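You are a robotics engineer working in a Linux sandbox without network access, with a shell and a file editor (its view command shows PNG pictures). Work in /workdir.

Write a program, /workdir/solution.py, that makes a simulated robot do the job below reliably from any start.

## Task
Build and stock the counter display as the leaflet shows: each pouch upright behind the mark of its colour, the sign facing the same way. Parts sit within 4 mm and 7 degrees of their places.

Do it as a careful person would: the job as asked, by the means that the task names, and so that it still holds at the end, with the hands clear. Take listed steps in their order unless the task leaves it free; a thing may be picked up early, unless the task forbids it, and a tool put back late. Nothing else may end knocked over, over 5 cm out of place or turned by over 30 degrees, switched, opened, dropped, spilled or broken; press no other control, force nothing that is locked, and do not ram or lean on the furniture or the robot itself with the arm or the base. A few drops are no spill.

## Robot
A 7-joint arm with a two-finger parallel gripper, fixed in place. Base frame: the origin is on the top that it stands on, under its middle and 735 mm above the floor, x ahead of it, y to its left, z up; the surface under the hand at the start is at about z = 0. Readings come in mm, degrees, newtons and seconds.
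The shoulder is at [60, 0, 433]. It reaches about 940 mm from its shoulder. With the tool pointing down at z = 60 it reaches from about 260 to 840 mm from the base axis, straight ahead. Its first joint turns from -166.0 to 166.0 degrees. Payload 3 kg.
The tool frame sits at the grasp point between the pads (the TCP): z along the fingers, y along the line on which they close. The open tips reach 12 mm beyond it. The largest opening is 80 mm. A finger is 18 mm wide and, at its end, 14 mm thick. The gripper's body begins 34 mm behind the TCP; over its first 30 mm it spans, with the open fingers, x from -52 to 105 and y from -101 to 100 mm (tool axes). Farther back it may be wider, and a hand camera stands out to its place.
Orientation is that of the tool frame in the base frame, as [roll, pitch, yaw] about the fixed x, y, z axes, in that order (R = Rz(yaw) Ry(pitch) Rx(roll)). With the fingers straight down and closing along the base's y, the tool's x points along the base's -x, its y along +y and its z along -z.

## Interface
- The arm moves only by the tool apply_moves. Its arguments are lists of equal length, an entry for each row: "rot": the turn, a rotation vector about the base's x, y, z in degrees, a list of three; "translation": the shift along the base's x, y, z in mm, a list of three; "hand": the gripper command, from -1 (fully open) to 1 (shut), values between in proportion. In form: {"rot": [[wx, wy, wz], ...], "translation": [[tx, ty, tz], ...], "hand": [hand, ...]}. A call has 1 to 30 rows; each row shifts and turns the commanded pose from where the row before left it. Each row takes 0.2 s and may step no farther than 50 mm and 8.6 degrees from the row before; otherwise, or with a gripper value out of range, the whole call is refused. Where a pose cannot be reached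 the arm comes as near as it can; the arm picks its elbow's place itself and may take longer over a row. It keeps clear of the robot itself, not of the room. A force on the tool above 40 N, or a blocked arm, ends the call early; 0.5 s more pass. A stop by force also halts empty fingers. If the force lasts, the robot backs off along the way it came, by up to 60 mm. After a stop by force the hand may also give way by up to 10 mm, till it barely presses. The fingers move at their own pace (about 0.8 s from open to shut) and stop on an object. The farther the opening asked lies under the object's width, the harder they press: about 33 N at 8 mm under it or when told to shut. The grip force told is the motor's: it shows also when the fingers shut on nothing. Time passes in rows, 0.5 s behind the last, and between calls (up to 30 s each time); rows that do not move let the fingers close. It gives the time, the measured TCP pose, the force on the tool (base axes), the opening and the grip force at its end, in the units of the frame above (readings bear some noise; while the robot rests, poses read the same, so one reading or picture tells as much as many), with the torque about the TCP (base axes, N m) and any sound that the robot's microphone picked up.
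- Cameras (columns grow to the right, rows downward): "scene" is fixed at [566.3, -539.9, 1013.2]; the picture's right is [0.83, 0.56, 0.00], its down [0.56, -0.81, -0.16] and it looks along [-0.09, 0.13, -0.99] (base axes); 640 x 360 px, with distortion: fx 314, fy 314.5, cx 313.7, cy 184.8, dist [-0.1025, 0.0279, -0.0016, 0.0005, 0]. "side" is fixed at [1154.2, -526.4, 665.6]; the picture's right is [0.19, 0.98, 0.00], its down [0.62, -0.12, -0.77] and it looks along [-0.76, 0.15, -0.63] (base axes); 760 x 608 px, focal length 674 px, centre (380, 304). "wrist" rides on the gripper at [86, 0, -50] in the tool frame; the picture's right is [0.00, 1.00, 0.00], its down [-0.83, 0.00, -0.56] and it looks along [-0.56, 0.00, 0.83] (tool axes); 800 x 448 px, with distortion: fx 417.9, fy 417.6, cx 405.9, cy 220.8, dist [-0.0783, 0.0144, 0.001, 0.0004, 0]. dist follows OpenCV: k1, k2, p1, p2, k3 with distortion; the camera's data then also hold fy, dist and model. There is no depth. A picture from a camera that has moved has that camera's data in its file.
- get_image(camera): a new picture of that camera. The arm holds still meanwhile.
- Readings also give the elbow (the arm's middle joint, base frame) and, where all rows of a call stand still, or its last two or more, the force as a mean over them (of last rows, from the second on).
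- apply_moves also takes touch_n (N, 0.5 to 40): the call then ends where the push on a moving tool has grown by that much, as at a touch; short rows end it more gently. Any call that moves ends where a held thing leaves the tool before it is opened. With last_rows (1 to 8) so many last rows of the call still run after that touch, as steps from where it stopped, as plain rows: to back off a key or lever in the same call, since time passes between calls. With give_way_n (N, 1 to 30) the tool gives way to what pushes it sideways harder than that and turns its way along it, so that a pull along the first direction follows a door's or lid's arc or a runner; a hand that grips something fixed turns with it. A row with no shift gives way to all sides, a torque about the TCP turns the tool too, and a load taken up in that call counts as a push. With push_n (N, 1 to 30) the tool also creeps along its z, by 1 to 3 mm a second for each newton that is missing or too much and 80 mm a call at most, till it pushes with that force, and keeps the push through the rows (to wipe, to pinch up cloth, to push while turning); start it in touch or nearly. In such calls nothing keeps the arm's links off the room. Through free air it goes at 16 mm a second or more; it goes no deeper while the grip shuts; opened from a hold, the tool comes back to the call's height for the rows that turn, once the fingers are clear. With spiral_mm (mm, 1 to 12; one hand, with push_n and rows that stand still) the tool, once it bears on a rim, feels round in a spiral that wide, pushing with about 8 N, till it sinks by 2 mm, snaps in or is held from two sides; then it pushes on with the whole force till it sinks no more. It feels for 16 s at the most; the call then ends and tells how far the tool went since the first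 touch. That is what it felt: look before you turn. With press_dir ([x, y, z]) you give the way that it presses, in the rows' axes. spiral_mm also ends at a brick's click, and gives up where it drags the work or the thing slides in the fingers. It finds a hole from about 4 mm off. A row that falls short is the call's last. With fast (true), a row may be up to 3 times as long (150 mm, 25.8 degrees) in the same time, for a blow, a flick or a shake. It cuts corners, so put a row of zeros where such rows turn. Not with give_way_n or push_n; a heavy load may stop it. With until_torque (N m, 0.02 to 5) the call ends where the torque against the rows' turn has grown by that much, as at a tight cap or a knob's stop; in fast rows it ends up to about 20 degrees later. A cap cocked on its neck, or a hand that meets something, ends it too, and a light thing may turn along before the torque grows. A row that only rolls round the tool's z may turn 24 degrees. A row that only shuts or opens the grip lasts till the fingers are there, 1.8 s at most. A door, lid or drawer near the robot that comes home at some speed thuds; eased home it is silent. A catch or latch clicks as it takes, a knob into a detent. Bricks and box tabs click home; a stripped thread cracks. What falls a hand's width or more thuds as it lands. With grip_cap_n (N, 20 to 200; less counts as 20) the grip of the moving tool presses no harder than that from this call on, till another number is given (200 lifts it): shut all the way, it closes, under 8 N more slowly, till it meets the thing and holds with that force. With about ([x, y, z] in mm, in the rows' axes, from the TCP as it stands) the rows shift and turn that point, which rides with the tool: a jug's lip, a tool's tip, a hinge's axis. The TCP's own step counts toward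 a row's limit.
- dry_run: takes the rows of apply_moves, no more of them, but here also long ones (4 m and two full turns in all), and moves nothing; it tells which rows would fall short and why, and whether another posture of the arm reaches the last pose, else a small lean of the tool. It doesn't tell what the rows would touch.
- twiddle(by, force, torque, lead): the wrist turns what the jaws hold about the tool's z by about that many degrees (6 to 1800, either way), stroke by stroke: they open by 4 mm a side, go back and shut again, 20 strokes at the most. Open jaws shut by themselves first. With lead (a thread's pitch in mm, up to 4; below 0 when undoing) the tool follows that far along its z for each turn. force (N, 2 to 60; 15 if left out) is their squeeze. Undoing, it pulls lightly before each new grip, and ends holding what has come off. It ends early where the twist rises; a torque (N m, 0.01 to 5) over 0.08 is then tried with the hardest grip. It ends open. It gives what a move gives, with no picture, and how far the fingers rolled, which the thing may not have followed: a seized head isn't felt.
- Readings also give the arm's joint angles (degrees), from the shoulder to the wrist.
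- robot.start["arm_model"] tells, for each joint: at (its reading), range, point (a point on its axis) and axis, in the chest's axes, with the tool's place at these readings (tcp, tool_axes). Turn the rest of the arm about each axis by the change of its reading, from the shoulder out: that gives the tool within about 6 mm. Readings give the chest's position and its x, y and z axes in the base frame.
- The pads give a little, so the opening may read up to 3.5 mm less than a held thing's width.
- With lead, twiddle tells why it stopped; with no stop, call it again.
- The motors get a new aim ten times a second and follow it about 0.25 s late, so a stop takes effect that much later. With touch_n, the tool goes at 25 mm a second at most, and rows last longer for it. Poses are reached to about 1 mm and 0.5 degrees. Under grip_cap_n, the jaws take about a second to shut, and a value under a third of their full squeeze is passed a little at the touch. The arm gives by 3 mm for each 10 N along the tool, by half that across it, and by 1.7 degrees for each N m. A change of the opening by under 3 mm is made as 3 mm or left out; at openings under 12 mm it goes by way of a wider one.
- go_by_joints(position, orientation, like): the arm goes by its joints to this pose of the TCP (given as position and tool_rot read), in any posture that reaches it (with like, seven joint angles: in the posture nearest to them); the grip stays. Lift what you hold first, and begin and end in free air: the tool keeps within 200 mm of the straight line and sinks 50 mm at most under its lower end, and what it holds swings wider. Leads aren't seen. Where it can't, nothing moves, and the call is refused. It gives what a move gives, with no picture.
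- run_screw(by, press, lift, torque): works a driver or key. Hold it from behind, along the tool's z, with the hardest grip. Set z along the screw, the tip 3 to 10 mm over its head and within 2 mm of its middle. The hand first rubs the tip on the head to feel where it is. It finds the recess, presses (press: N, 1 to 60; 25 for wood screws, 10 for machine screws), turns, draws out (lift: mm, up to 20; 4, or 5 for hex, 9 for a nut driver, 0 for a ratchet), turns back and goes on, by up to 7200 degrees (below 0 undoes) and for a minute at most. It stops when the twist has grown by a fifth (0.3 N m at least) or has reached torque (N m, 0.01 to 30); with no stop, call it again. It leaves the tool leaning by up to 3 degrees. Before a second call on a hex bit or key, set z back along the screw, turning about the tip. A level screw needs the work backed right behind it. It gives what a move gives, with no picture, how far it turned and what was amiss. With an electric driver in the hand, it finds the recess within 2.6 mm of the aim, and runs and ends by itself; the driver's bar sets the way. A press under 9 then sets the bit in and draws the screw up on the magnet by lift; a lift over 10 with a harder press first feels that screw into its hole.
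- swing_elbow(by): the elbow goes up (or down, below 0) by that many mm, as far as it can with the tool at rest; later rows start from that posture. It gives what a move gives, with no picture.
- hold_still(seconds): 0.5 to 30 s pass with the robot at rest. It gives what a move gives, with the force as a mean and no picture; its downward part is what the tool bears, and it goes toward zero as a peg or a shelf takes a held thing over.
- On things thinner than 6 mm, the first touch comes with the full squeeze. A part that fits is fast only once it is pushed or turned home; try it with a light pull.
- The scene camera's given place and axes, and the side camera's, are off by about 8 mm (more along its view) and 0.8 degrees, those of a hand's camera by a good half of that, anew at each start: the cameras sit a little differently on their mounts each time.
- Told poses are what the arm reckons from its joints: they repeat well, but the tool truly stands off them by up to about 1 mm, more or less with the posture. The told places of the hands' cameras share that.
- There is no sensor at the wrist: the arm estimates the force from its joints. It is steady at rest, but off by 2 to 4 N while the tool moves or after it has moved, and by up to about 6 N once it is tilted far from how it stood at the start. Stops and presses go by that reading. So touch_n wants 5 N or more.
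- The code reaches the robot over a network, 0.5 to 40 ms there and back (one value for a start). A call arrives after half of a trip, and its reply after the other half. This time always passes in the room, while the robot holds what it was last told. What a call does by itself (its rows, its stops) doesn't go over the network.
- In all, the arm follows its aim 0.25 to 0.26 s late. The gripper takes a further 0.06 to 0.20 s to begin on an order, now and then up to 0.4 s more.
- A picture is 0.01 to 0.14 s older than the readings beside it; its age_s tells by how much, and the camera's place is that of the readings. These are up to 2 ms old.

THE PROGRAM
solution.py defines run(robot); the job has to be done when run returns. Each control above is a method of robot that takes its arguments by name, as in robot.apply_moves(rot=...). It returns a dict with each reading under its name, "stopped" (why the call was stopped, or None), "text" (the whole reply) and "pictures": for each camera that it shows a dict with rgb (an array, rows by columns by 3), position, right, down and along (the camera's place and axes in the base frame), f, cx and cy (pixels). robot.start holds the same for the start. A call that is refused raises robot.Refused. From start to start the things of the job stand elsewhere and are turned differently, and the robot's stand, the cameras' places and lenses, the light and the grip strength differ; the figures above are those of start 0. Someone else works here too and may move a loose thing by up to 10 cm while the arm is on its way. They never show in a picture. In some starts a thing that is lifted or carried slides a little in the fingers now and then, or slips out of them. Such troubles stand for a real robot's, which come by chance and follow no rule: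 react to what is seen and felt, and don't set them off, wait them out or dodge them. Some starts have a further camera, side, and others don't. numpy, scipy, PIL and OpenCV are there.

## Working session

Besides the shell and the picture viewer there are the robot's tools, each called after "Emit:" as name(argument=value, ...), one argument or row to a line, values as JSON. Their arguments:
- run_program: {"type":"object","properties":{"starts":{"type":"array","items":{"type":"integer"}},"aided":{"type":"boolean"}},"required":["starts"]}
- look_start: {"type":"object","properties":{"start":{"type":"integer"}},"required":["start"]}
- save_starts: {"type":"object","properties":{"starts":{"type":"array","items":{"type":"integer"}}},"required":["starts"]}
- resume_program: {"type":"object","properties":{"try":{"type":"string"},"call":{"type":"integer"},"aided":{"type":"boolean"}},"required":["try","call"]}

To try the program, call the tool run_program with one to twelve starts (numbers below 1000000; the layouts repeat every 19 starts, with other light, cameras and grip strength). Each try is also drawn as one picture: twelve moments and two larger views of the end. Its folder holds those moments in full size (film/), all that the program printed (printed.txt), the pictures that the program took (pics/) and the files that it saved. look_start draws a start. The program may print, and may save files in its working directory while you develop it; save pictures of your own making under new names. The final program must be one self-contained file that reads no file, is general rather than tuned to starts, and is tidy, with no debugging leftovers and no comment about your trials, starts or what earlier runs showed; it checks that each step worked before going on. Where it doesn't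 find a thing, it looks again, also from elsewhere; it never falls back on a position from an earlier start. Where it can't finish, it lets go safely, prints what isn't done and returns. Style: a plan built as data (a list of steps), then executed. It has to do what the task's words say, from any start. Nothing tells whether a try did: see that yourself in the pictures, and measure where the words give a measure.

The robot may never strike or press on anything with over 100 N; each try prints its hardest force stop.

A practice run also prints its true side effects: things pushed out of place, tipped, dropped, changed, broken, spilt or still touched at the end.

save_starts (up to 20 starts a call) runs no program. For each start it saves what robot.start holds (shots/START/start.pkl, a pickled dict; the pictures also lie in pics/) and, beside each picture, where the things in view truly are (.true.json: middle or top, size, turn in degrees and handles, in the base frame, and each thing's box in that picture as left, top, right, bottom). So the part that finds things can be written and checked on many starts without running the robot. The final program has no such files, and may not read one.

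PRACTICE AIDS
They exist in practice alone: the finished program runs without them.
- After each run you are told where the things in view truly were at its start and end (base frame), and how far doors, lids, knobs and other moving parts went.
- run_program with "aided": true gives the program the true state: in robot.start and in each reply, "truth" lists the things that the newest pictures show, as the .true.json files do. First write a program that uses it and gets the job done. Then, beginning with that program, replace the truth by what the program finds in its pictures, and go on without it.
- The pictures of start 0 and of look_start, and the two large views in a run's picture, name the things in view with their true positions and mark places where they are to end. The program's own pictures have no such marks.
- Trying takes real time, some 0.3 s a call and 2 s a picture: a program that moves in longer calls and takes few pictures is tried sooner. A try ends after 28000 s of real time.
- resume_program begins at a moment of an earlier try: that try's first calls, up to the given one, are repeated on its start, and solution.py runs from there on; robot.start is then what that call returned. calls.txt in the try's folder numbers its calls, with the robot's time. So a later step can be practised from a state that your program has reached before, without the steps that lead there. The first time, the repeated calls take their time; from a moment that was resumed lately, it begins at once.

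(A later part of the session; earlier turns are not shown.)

```bash
cd /workdir; sed -n 126,150p runs/053_start13/log.txt | cut -c1-250; sed -n 208,225p runs/053_start13/calls.txt; python3 dev/shots.py 053/13 2 0.7 1 50 51 52 53
```

```text
  [208] apply_moves t=441.3 p=[360.0, -287.3, 139.5] F=[0.7, -0.5, 1.4] o=38.1 j=[-46, 25, -9, 158, -32, -27, -21] stop=stopped in row 6: the force on the tool changed by as much a []
    held display side v50 off [ 0.2  -1.59 -3.45] tilt 33 o=20.0
    fit measure_grip ['side'] v[50] d=[-0.   -0.01 -0.42  0.64  0.26 -0.29] s=0.58 n=95 ends=0.51 w=1
    fit measure_grip ['side'] v[50] d=[ 0.73  0.28  3.2   0.68  1.45 -0.13] s=0.91 n=90 ends=0.92 w=1
    fit measure_grip ['side'] v[50] d=[ 1.47  0.32  3.13  0.7   0.92 -0.09] s=0.89 n=90 ends=0.82 w=1
    fit measure_grip ['side'] v[50] d=[1.85 0.39 3.07 1.   0.29 0.35] s=0.93 n=91 ends=0.90 w=1
[212] t=445.1 set_down right side
    held display side v51 off [ 1.27 -0.86  0.01] tilt 23 o=20.0
    fit measure_grip ['side'] v[51] d=[ 0.16 -0.02  0.05  0.01 -0.1  -0.03] s=0.97 n=90 ends=0.90 w=1
Setback: a swing was stopped: it found no way there; nothing moved
    at setback: opening 20.0 tool [ 395.2 -321.6  360.6] call 218
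[218] t=449.7 survey
EVENT     moved v52 call 220 display side [392.0, -394.0, 400.0] yaw -7.0 tilt 25 from [359.0, -319.0, 94.0] yaw -29.0
    lead [ 743.07 -373.69   11.97] of [(0.79, 368, -448), (0.79, 423, -353), (0.53, 373, -323), (0.52, 318, -423), (0.52, 743, -318)]
    lead [ 354.38 -430.79   11.81] of [(0.79, 368, -448), (0.78, 423, -353), (0.53, 373, -323), (0.52, 318, -423), (0.52, 743, -428)]
    lead [ 740.53 -374.71   11.72] of [(0.79, 368, -448), (0.79, 423, -353), (0.53, 373, -323), (0.53, 318, -423), (0.52, 743, -428)]
    lead [ 365.04 -376.4    10.56] of [(0.79, 368, -448), (0.79, 423, -353), (0.53, 373, -323), (0.53, 318, -423), (0.52, 743, -428)]
Setback: the base is not to be found
    at setback: opening 20.0 tool [ 395.5 -322.   450.6] call 223
[223] t=458.7 survey
    lead [ 743.07 -373.69   11.97] of [(0.79, 368, -448), (0.78, 423, -353), (0.53, 373, -323), (0.52, 318, -423), (0.52, 743, -428)]
    lead [ 354.83 -429.41   11.81] of [(0.79, 368, -448), (0.78, 423, -353), (0.53, 373, -323), (0.52, 318, -418), (0.52, 743, -428)]
    lead [ 740.54 -374.71   11.72] of [(0.79, 368, -448), (0.78, 423, -353), (0.53, 373, -323), (0.52, 318, -418), (0.52, 743, -318)]
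    lead [ 364.48 -377.66   10.54] of [(0.79, 368, -448), (0.78, 423, -353), (0.53, 373, -323), (0.52, 318, -423), (0.52, 743, -428)]
Setback: the base is not to be found
208 441.3 s apply_moves
209 442.5 s apply_moves
210 444.0 s apply_moves
211 445.1 s hold_still
212 445.1 s get_image
213 448.7 s apply_moves
214 449.7 s hold_still
215 449.7 s get_image
216 458.7 s apply_moves
217 458.9 s get_image
218 462.2 s get_image
219 465.6 s get_image
220 468.8 s get_image
221 472.6 s get_image
222 476.2 s get_image
223 479.3 s get_image
224 483.0 s get_image
225 486.9 s get_imageTraceback (most recent call last):
  File "/workdir/dev/shots.py", line 37, in <module>
    T=things_of(s)+([held_of(s)] if s['held'] else [])
                     ~~~~~~~^^^
  File "/workdir/dev/shots.py", line 23, in held_of
    return s['held'] and Thing(BYNAME[s['held'][0]],s['tool']@inv(s['held'][1]),s['held'][2])
                                                    ~~~~~~~~~^~~~~~~~~~~~~~~~~~
ValueError: matmul: Input operand 0 does not have enough dimensions (has 0, gufunc core with signature (n?,k),(k,m?)->(n?,m?) requires 1)
```

```bash
cd /workdir; wc -l src/*.py; cat dev/build.sh; ls runs | tail -5; cat src/60_job.py
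```

```text
    33 src/00_head.py
   212 src/10_geometry.py
   291 src/20_vision.py
   146 src/25_kinds.py
   195 src/30_arm.py
   379 src/40_planner.py
   146 src/50_finding.py
   139 src/55_astray.py
   707 src/60_job.py
  2248 total
#!/bin/bash
# usage: build.sh [final | extra dev files...]
cd /workdir
if [ "$1" = final ]; then cat src/*.py > solution.py; else
{ cat src/*.py; cat dev/conf.py dev/hooks.py; for f in "$@"; do cat dev/$f.py; done; } > solution.py; fi
python3 -m py_compile solution.py && wc -l solution.py
053_start13
053_start16
053_start7
054_start10
054_start16


# ---------------------------------------------------------------- getting about and looking

ALL_ROUND = np.arange(0, 360, 30)
ASKANCE = np.array([60, -60, 90, -90, 120, -120, 30, -30])


def heading_of(tool):
    return yaw_of(tool @ spin(z=90)) - 90


class Workplace:
    """What is known to stand about and to be in the hand, and the moves and looks that rest on that."""

    def __init__(self, robot):
        self.arm = Arm(robot)
        self.planner = Planner(self.arm.kinematics)
        self.things = []        # the base, the leaflet and all known parts but the held one
        self.base = None
        self.held = None
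        self.grasp = None       # how the held part was taken, or where it last slid to
        self.grip = None        # the tool in the frame of the held part, as last seen
        self.grip_seen = False  # whether the last picture showed that
        self.grip_lost = False  # whether it should have, but did not

    def others(self, thing):
        return [other for other in self.things if other is not thing]

    def built(self):
        return [thing for thing in self.things if thing.step]

    def loose(self):
        return [thing for thing in self.things if thing.kind in PARTS and not thing.step]

    def hand(self):
        return Hand(self.grasp.width if self.held else self.arm.asked_opening, self.held, self.grip)

    def move(self, *goals, **options):
        stopped = self.arm.glide(*goals, **options)
        if stopped:
            raise Trouble(f'a move was stopped: {stopped}')

    def rise(self, height=CRUISE):
        path = self.planner.climb(self.arm.aim, self.arm.joints, self.hand(), cloud_of(self.things), height)
        self.move(*[tool for tool, _ in path[1:]])

    def travel(self, goal):
        """To a pose in free air: straight if that is easy, else up, over by the joints, and down."""
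        arm, hand, cloud = self.arm, self.hand(), cloud_of(self.things)
        if self.planner.straight(arm.aim, goal, arm.joints, hand, cloud):
            return self.move(goal)
        joints, strain = arm.kinematics.solve([goal])
        if np.isinf(strain[0]):
            raise Trouble('a pose is out of reach')
        steady = self.held and (self.grasp.seat is not None or self.grip_seen or self.held.kind is POUCH)
        low = steady and any(thing.kind is LEAFLET for thing in self.things)
        up, down = self.planner.arch((arm.aim, arm.joints), (goal, joints[0]), hand, cloud, CARRY if low else CRUISE)
        self.move(*[tool for tool, _ in up[1:]])
        stopped = arm.swing(*down[0])
        if stopped:
            raise Trouble(f'a swing was stopped: {stopped}')
        self.move(*[tool for tool, _ in down[1:]])

    def look(self):
        view = self.arm.look()
        if self.held:
            self.measure_grip(view)
            view.carried = [replace(self.held, pose=view.tool @ inv(self.grip))]
        return view

    def look_at(self, target, distance, headings=ALL_ROUND, count=1, over=0):
        camera = self.arm.told_mount @ spin(x=7, y=22 if self.held else 0)
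        tools = self.planner.vantages(target, distance, headings, camera, self.hand(), cloud_of(self.things),
                                      count, over)
        bearing = self.arm.kinematics.bearing(target)
        views = []
        for tool in sorted(tools, key=lambda tool: wrap(bearing - heading_of(tool) + 45)):
            self.travel(tool)
            views.append(self.look())
        return views

    def fit(self, thing, views, doubt=STILL):
        """Fits a thing that is not in the hand; the doubt's x runs along it."""
        place = thing.pose if thing.step or thing.astray else levelled(thing.pose, thing.kind.floor)
        return fit_edges(views, thing.shape, place, doubt, self.others(thing), thing.kind.axes)

    def holds(self):
        return 0.4 * self.grasp.width < self.arm.opening < self.grasp.width + (7 if self.held.astray else 3)

    def measure_grip(self, view):
        """Where the held part sits between the pads: as it was taken, or slid and swung down by its weight.

        Of a pouch, only a sideways offset or a large change can be told, and nothing while its body is squeezed.
        """
        kind, taken = self.held.kind, self.grasp.grip
        if not self.holds():
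            raise Trouble(f'the {kind.name} has left the hand')
        if kind is POUCH and self.grasp.seat is None:
            return
        place = view.tool @ inv(taken)
        hanging = taken @ shift(z=5) @ spin(y=math.degrees(math.atan2(*-view.tool[2, [0, 2]])))
        fit = firm = fit_edges([view], kind.shape, place, FIRM, self.things, taken)
        for doubt in (SLID, SWUNG, TWISTED)[:2 + (self.grasp.seat is None)] if firm.support < 1.1 * kind.sure else ():
            loose = fit_edges([view], kind.shape, place, doubt, self.things, hanging)
            if loose.support > fit.support + (0.15 if kind is POUCH else 0.09) and loose.count > 0.6 * firm.count:
                fit = loose
        self.grip_seen, grip = fit.good(0.42, 15), inv(fit.pose) @ view.tool
        self.grip_lost = not self.grip_seen and firm.count > 25 and kind is not POUCH
        if self.grip_seen and kind is POUCH and np.linalg.norm(gap(taken, grip)) < 11:
            self.grip = taken @ shift(y=0.7 * difference(taken, grip)[1])
        elif self.grip_seen:
            self.grip, self.grasp = grip, self.grasp if fit is firm else replace(self.grasp, grip=grip)

    def measure_display(self, views):
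        """Corrects the display's pose, and the views' by it.  Where little of the base shows, its parts must."""
        fit = self.fit(self.base, views)
        if fit.good(0.65):
            self.move_display(fit.pose)
            for view in views if len(views) > 1 else ():
                own = self.fit(self.base, [view], REGISTERED)
                view.eye = self.base.pose @ inv(own.pose) @ view.eye if own.good() else view.eye
            return
        fits = [fit] + [self.fit(part, views) for part in self.built() if part.kind is not POUCH]
        if sum(fit.count * (0.55 - fit.support) for fit in fits) > 8:
            raise Trouble('the display is not where it was')

    def move_display(self, place):
        change = place @ inv(self.base.pose)
        for thing in [self.base] + self.built():
            thing.pose = change @ thing.pose


class Scout(Workplace):
    """Finds the base, the leaflet and the loose parts."""

    def __init__(self, robot):
        super().__init__(robot)
        self.calibrated = False
        self.views = []         # the pictures of the last survey
        self.former = []        # parts as they were last known, before they were to be found anew
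        self.voids = []         # places where a part that was lowered met nothing
        self.refuted = {}       # for each flavour, the places where the last survey found no pouch behind its colour

    def scan(self, target, distance, headings=ALL_ROUND, count=1, over=CRUISE - 15):
        views = self.look_at(target, distance, headings, count, min(over, 200) if self.held else over)
        self.views += views
        return views

    def overview_hints(self, kinds):
        view = self.arm.overview()
        gaze = apply(view.eye, (0, 0, -view.eye[2, 3] / view.eye[2, 2]))
        found = [guess for kind in kinds for guess in guesses([view], kind, gaze, 510, 5)[:6]]
        return [(score, thing.middle) for score, thing in found] + [(0.1, place) for place in ring(gaze, 200)]

    def find_display(self):
        visited = []
        for _ in range(5):
            headings = ALL_ROUND
            if self.base and not visited:
                lead = self.base.middle
                headings = yaw_of(self.base.pose) + 90 + np.array([0, 25, -25, 50, -50, 75, -75])
            else:
                lead = next_lead(self.overview_hints([BASE]), visited)
            visited.append(lead)
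            views = self.scan(lead, 440, np.roll(headings, 4 * len(visited) - 4))
            if views and self.spot_display(views, lead) and self.pin_display():
                return
        raise Trouble('the base is not to be found')

    def spot_display(self, views, centre):
        kind = replace(BASE, colourings=(self.base.colours,)) if self.calibrated else BASE
        candidates = [guess for _, guess in guesses(views, kind, centre, 240, 4)[:4]] + [self.base] * self.calibrated
        fits = []
        for guess in candidates:
            parts = [replace(part, pose=guess.pose @ inv(self.base.pose) @ part.pose) for part in self.built()]
            fits.append((fit_edges(views, BASE.shape, guess.pose, ROUGH, parts), guess))
        fit, guess = max(fits, key=lambda fit: fit[0].support, default=(Fit(None), None))
        if not fit.good(0.52 if self.calibrated else 0.6, 60):
            return False
        if self.base is None:
            self.base = guess
            self.things.append(guess)
        self.base.colours = guess.colours
        self.move_display(fit.pose)
        return True

    def pin_display(self):
        """Measures the base closely.  The first time, it also shows how the hand camera sits on its mount."""
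        arm = self.arm
        if self.calibrated:
            fit = self.fit(self.base, self.scan(self.base.middle, 350, count=2, over=190), (3, 3, 0.6, 0.3, 0.3, 1))
            if fit.good(0.52):
                self.move_display(fit.pose)
            return fit.good(0.52)
        views = self.scan(self.base.middle, 310, count=5, over=190)
        for aside in apply(self.base.pose, box((0,), (-150, 150), (0,))):
            views += self.scan(aside, 420, count=2)
        mount, place, quality = calibrate(views, BASE.shape, self.base.pose)
        if quality > 0.8:
            arm.mount, self.base.pose, self.calibrated = mount, place, True
            for view in self.views:
                view.eye = view.told @ mount
            arm.casts['wrist'] += counter_tint(views, self.base) - TINTS['counter'][:2]
            for view in self.views:
                view.balance(arm.casts['wrist'])
        return self.calibrated

    def colours_for(self, step):
        return step.kind.colourings[0] if step.mark is None else (self.base.colours[step.mark],) * 3

    def suits(self, part, step):
        return part.kind is step.kind and part.colours == self.colours_for(step)

    def missing(self):
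        """How many parts of each kind and colouring are not known."""
        return (Counter((step.kind, self.colours_for(step)) for step in PLAN)
                - Counter((thing.kind, thing.colours) for thing in self.things))

    def recall_parts(self):
        """Takes note of the parts that are still where they were last known."""
        unseen = [part for part in self.former[::-1] if not part.gone]
        while unseen:
            lead = next_lead([(1, part.middle) for part in unseen], [])
            near = [part for part in unseen if math.dist(part.middle, lead) < 200]
            unseen = [part for part in unseen if part not in near]
            views = self.scan(lead, 420, count=3)
            for part in near:
                others = self.things + [other for other in near if not part.overlaps(other)]
                place = part.pose if part.astray else levelled(part.pose, part.kind.floor)
                fit = fit_edges(views, part.shape, place, ADRIFT if part.astray else NUDGED, others, part.kind.axes)
                proved = part.kind.proved(fit, -0.06 * (part.kind is POUCH)) and fit.ample()
                if proved and self.missing()[part.kind, part.colours]:
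                    part.pose = fit.pose
                    if not any(part.overlaps(other) for other in self.things if other.kind is part.kind):
                        self.things.append(part)
                        self.former.remove(part)

    def find_parts(self):
        visited = []
        while self.missing() and len(visited) < 9:
            kinds = [kind for kind in PARTS if any(kind is wanted for wanted, _ in self.missing())]
            hints = [(0.7 if thing.astray else 1.0, thing.middle) for thing in self.former if thing.kind in kinds]
            if len(visited) > 3 or not hints:
                hunches = self.overview_hints(kind for kind in kinds if kind is not SIDE)
                hunches += [(0.35, thing.middle) for thing in self.loose()]
                hunches += [(0.2, place) for place in ring(self.base.middle, 280)]
                hints += [hunch for hunch in hunches if 140 < math.dist(hunch[1], self.base.middle) < 480]
                hints += [(0.3, self.base.middle)] * (len(visited) > 3)
            lead = next_lead(hints, visited)
            views = self.scan(lead, 420, ALL_ROUND + 15 * len(visited), count=3)
            visited.append(lead)
            if views and not self.spot_standing(views, kinds, lead) and (self.former or len(visited) > 3):
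                self.spot_fallen(views, kinds, lead)

    def admit(self, part, views):
        """Takes note of a part that has been found.  A sign must also show which way it faces."""
        if part.kind is SIGN:
            part.pose = facing(views, part, self.things)
        if part.pose is not None and self.missing()[part.kind, part.colours]:
            self.things.append(part)

    def spot_standing(self, views, kinds, centre):
        found = []
        for kind in kinds:
            count = sum(count for (wanted, _), count in self.missing().items() if wanted is kind)
            found += identify(views, kind, centre, self.things + found, count)
        for part in found:
            others = self.things + [other for other in found if other is not part]
            level = levelled(part.pose, part.kind.floor)
            fit, upended = (fit_edges(views, part.shape, place, STILL, others, part.kind.axes)
                            for place in (level, level @ shift(z=2 * part.shape.middle[2]) @ spin(x=180)))
            part.pose = fit.pose
            if part.kind.proved(fit, -0.06) and fit.ample() and fit.support > upended.support - 0.02:
                self.admit(part, views)
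        return any(part in self.things for part in found)

    def close_in(self, views, colour, centre):
        """The fit of a fallen pouch, or None.  It is told by its label, in a closer look where its colour shows."""
        evidence = Evidence(views, POUCH, colour, centre, self.things)
        for _ in range(3):
< truncated lines 304-423 >
...OSS else part.kind.proved(fit, 0.08)):
            part.gone = True
            raise Trouble(f'the {part.kind.name} is not where it was')
        part.pose = fit.pose

    def take(self, part, grasp, step):
        arm = self.arm
        if abs(arm.asked_opening - grasp.ajar) > 1:
            arm.grip(grasp.ajar)
        if not part.step:
            headings = ALL_ROUND if part.astray else heading_of(grasp.pick(part.pose)) + ASKANCE
            views, planned = self.look_at(part.middle, 150 + part.shape.radius, headings, 2 + part.astray), part.pose
            self.locate(part, views, ADRIFT if part.astray else STILL)
            if np.linalg.norm(gap(planned, part.pose)) > 8:
                return
        self.tried[step].append(grasp.grip)
        self.misses += 1
        self.travel(grasp.pick(part.pose, grasp.depth + 18))
        if grasp.seat is not None:
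            self.locate(part, [self.look()], ACROSS)
        goal = grasp.pick(part.pose)
        self.move(grasp.pick(part.pose, grasp.depth + 4))
        if grasp.seat is None:
            arm.trim(grasp.pick(part.pose, grasp.depth + 4))
        shallow = 0 < grasp.spare < 3   # the fingertips then rest on the ground, to get all the hold there is
        stopped = arm.glide(goal @ shift(z=2 * shallow), pace=4, touch_n=TOUCH)
        short = difference(arm.tool, goal)[2] if stopped or shallow else 0.0
        if short > grasp.spare + 1:
            self.move(grasp.pick(part.pose, grasp.depth + 18), pace=10)
            raise Trouble(f'the fingers met something at the {part.kind.name}')
        if not stopped and grasp.seat is not None:
            arm.trim(goal)
        if any(grasp.lean):
            self.move(grasp.sway(part.pose) @ arm.aim, pace=3)
        arm.grip(0)
        self.things.remove(part)
        self.held, self.grasp = part, replace(grasp, grip=grasp.grip @ shift(z=-short))
        self.grip, part.step, part.seated = self.grasp.grip, None, None
        if not self.holds():
            raise Trouble(f'the fingers did not get the {part.kind.name}')
        self.move(shift(z=22) @ arm.aim, pace=5)
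        self.look()
        self.misses = 0

    def release(self, opening, retreat):
        part, self.held = self.held, None
        self.things.append(part)
        self.arm.grip(opening)
        self.move(retreat, pace=10)

    def lower(self, floor):
        """Lowers the held part till it bears, which is to be with the tool at about some height, and lets it go."""
        arm, part, touched = self.arm, self.held, np.inf
        for beyond in (16, 24, 32, 40):
            stopped = arm.glide(shift(z=floor - beyond - arm.tool[2, 3]) @ arm.aim, pace=1.5, touch_n=TOUCH)
            if stopped and (arm.tool[2, 3] < floor + 3.5 or arm.tool[2, 3] > touched - 2):
                break
            touched = arm.tool[2, 3] if stopped else np.inf
        if not stopped:
            self.voids.append(arm.tool[:3, 3])
            self.move(shift(z=80) @ arm.aim, pace=10)
            raise Trouble(f'the {part.kind.name} finds no footing')
        part.pose, part.astray = arm.tool @ inv(self.grip), True
        self.move(shift(z=1.5) @ arm.aim)
        part.pose = grounded(part.kind, laid(part.kind, part.pose))
        self.release(self.grasp.ajar, arm.aim @ shift(z=-50))

    def set_down(self, step):
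        """Stands the held part on bare counter, where it can be taken anew."""
        self.rise(CARRY)
        self.look()
        ground = self.ground()
        place = self.planner.park(self.held, self.grip, self.grasp.ajar, step, self.base.pose, self.things, ground)
        if place is None:
            raise Trouble(f'there is no room to set the {self.held.kind.name} down')
        self.travel(shift(z=35) @ place @ self.grip)
        self.look()
        self.move(shift(z=10) @ place @ self.grip, pace=8)
        self.arm.trim(shift(z=10) @ place @ self.grip)
        self.lower((place @ self.grip)[2, 3])

    def sink(self):
        self.lower(self.arm.tool[2, 3] - self.hand().lowest(self.arm.tool))

    def tool_for(self, place):
        """The tool's pose with the held part at a pose in the base's frame."""
        return self.base.pose @ place @ self.grip

    def height_over(self, place):
        return (self.arm.tool - self.tool_for(place))[2, 3]

    def sight(self):
        """Measures the held part and the display in one picture.  Returns the part's pose in the base's frame."""
        view = self.look()
        if self.grip_lost:
            raise Trouble(f'the {self.held.kind.name} is not in the hand as it was')
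        self.measure_display([view])
        return inv(self.base.pose) @ view.tool @ inv(self.grip)

    def feel(self, *places, touch=TOUCH):
        """Moves the held part slowly through poses in the base's frame.  False if it meets something."""
        lag = self.arm.aim @ inv(self.arm.tool)
        return not self.arm.glide(*[lag @ self.tool_for(place) for place in places], pace=2, touch_n=touch)

    def hover(self, place, lead, keen=(0, 0, 0)):
        self.move(self.tool_for(place), pace=6)
        self.arm.trim(self.tool_for(place), apply(inv(self.grip), lead), self.base.pose[:3, :3] @ keen)

    def slot_in(self, seat, entry, hop):
        """A side has next to no play, so its back corner goes in first and is drawn to the slot's end.

        The slot's inner wall has a gap, so the front is splayed toward the outer wall, which guides it.
        """
        corner, (aside, beyond, splay) = shift(y=53), hop

        def tilted(y, z, tilt=0, splay=0):
            turn = spin(x=-tilt, z=np.sign(seat[0, 3]) * splay)
            return shift(aside, y, entry + z) @ seat @ corner @ turn @ inv(corner)

        self.hover(tilted(-2.5, 1.5, 5, splay), corner[:3, 3], keen=(1, 0, 0))
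        if self.feel(tilted(-2.5, -4.5, 5, splay)) or self.height_over(tilted(-2.5, -2.5, 5)) < 0:
            self.feel(tilted(beyond, -4.5, 4, splay), tilted(beyond + 0.3, -4.5, 1, splay / 2), tilted(0.8, -7),
                      tilted(0.3, -entry - 2), touch=TOUCH + 2)

    def tip_in(self, seat, entry, hop):
        """The step block's ends don't show while it is held, so one goes in well short and makes room for the other."""
        end = math.copysign(1, hop[0])
        corner = (90.3 * end, 0, 0)

        def tilted(x, z, tilt):
            return shift(x * end, 0, entry + z) @ seat @ shift(*corner) @ spin(y=tilt * end) @ inv(shift(*corner))

        self.hover(tilted(-6, 3, 4), corner)
        self.feel(tilted(-6, -7, 4), tilted(2.5, -7, 4), tilted(2.5, -7, 0), tilted(0, -10, 0))

    def set_in(self, step, seat, height, hop):
        """Straight down.  No notch guides a pouch, so it is lined up once more while it still hangs free."""
        x, y = hop[0] + step.berth * (height > 0.9 * step.entry), hop[1]
        self.hover(shift(x, y, height) @ seat, (0, 0, 0))
        end = shift(*np.clip(hop, -1, 1), 3 if step.kind is POUCH else -1.5) @ seat
        free = self.feel(*[shift(x, y, height - 13) @ seat] * int(height > 17), end)
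        over = self.height_over(seat) + (0 if free else 3)
        if step.kind is POUCH and over < step.kind.slack + 2:
            self.arm.trim(self.tool_for(shift(z=over) @ seat), apply(inv(self.grip), POUCH.shape.middle))
            self.feel(shift(z=-0.7) @ seat)

    def seat(self, step):
        """Puts the held part into its seat and lets it go."""
        part = self.held
        options = self.planner.seatable([replace(self.grasp, grip=self.grip)], step, self.base.pose,
                                        cloud_of(self.things), least=0.3)
        if not options:
            raise Trouble(f'the {part.kind.name} cannot be seated as it is held')
        grasp = min(options, key=lambda option: option.cost)
        aside = shift(y=-85) if step.kind is STEP else shift(x=step.berth)
        self.travel(self.tool_for(aside @ shift(z=CARRY - step.seat[2]) @ grasp.seat))
        self.sight()
        self.move(self.tool_for(aside @ shift(z=step.entry + 9) @ grasp.seat), pace=20)
        self.sight()
        height = step.entry + 4
        for hop in step.kind.hops:
            if gap(self.grip, grasp.grip)[1] > 9:
                raise Trouble(f'the {part.kind.name} has turned in the hand')
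            if step.kind is SIDE:
                self.slot_in(grasp.seat, step.entry, hop)
            elif step.kind is STEP and height > step.entry:
                self.tip_in(grasp.seat, step.entry, hop)
            else:
                self.set_in(step, grasp.seat, height, hop)
            place = self.sight()
            short = np.abs(apply(place, part.shape.corners) - apply(grasp.seat, part.shape.corners))[:, 2].max()
            if short < step.kind.slack:
                part.pose = levelled(self.base.pose @ place, self.base.pose[2, 3] + step.seat[2])
                part.step, part.astray, self.reviewed = step, False, False
                return self.release(step.kind.ajar, shift(z=step.kind.depth + 12) @ self.arm.aim)
            height = step.entry + 3 if step.kind is SIDE else short + 6
            self.move(shift(z=max(0, grasp.seat[2, 3] + height - place[2, 3])) @ self.arm.aim, pace=6)
        raise Trouble(f'the {step.name} will not go in')

    def sits(self, part, step, tolerance):
        turned = part.kind.reversible and abs(yaw_of(inv(self.base.pose) @ part.pose)) > 90
        goal, middle = self.base.pose @ shift(*step.seat) @ spin(z=180 * turned), shift(*part.shape.middle)
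        x, y, z, *turn = difference(goal @ middle, part.pose @ middle)
        return bool(math.hypot(x, y) < tolerance and abs(z) < 3 and np.linalg.norm(turn) < 5.5)

    def judge(self, part, views, tolerance, width=1.0):
        """Measures a part in the display."""
        fit = fit_edges(views, part.shape, part.pose, width * np.array(part.kind.play), self.others(part))
        part.seated = None
        if fit.count > 15 and part.kind.proved(fit, 0.1):
            part.pose = fit.pose
            part.seated = self.sits(part, part.step, tolerance)

    def inspect(self, part, tolerance):
        """Checks that a part sits as it should, with a second, fuller look if it seems not to."""
        headings, views = heading_of(self.arm.aim) + ASKANCE, []
        for width in (1.0, 2.5):
            views += self.look_at(part.middle, 270, ALL_ROUND if views else headings, count=2 + bool(views))
            self.measure_display(views)
            self.judge(part, views, tolerance, width)
            if part.seated:
                return
        if part.seated is None:
            step, part.step, part.astray = part.step, None, True
            self.forget([part])
            raise Trouble(f'the {step.name} is not to be seen in its place')
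        print(f'Setback: the {part.step.name} does not sit as it should')

    def review(self):
        """Checks the display, all but what later parts have shut in; what is in doubt counts as not done."""
        views = self.look_at(apply(self.base.pose, (0, 0, 80)), 330, count=3)
        self.measure_display(views)
        shut_in = {kind for part in self.built() for kind in SHUTS_IN.get(part.kind, ())}
        for part in self.built():
            if part.seated and part.kind not in shut_in:
                self.judge(part, views, 3.5)
                part.seated = part.seated or None
        self.reviewed = True

    def placed(self, step):
        return next((part for part in self.built() if part.step is step), None)

    def perform(self, step):
        """Takes a step one stage on: a stray is stood up, any other part is seated and checked."""
        if not self.held and (not self.placed(step) or self.placed(step).seated is False):
            self.fetch(step)
        if self.held:
            (self.set_down if self.grasp.seat is None else self.seat)(step)
        if self.placed(step):
            self.inspect(self.placed(step), 2.7 if len(self.tried[step]) < 2 else 3.5)

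    def check_hand(self):
        """Opens a hand that has lost its part, and notes where that was."""
        if self.held and not self.holds():
            part, self.held, self.reviewed = self.held, None, False
            part.pose = shift(*self.arm.tool[:2, 3]) @ inv(shift(*part.shape.middle))
            part.astray = part.gone = True
            self.former.append(part)
            self.arm.grip(self.grasp.ajar)

    def recover(self, step):
        """Looks all over anew.  A stray found in its seat is no stray.  A part that gives trouble twice is set down."""
        self.check_hand()
        twice, self.troubled = self.held and self.held is self.troubled, self.held
        self.survey()
        for part, place in product(self.loose(), PLAN):
            if self.suits(part, place) and not self.placed(place) and self.sits(part, place, 3.5):
                part.step, part.seated, part.astray = place, True, False
        if twice:
            self.set_down(step)
        if self.built() and not self.held and not self.reviewed:
            self.review()

    def undone(self):
        return [step for step in PLAN if not any(part.step is step and part.seated for part in self.things)]

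    def next_step(self):
        """The first step that is not done, but the order within a row of pouches is free."""
        first, *rest = self.undone() or PLAN[-1:]
        row = [step for step in rest if step.kind is POUCH and step.seat[1:] == first.seat[1:]]
        return min([first] + row, key=lambda step: step in self.put_off)

    def note_setback(self, trouble):
        print(f'Setback: {trouble}')
        self.arm.aim = self.arm.tool

    def work(self):
        """Goes through the plan.  After a setback of any sort, all is looked over before the work goes on."""
        stages, unsure = Counter(), True
        while self.undone() or not self.reviewed:
            step = self.next_step()
            stages[step] += 1
            if stages[step] > 22:
                return
            try:
                if unsure:
                    self.recover(step)
                elif self.undone():
                    self.perform(step)
                else:
                    self.review()
                unsure = False
            except Exception as trouble:
                self.note_setback(trouble)
                unsure = True

    def withdraw(self):
        """Leaves the hand empty and clear of all.  A part that can't be set down is lowered where it is."""
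        for let_go in (lambda: self.set_down(self.next_step()), self.sink, None):
            try:
                self.check_hand()
                if self.held and let_go:
                    let_go()
                self.rise()
                return
            except Exception as trouble:
                self.note_setback(trouble)

    def run(self):
        self.work()
        self.withdraw()
        undone = ', '.join(step.name for step in self.undone())
        print(f'Not done: {undone}' if undone else 'The display is done.')


def run(robot):
    Job(robot).run()
```

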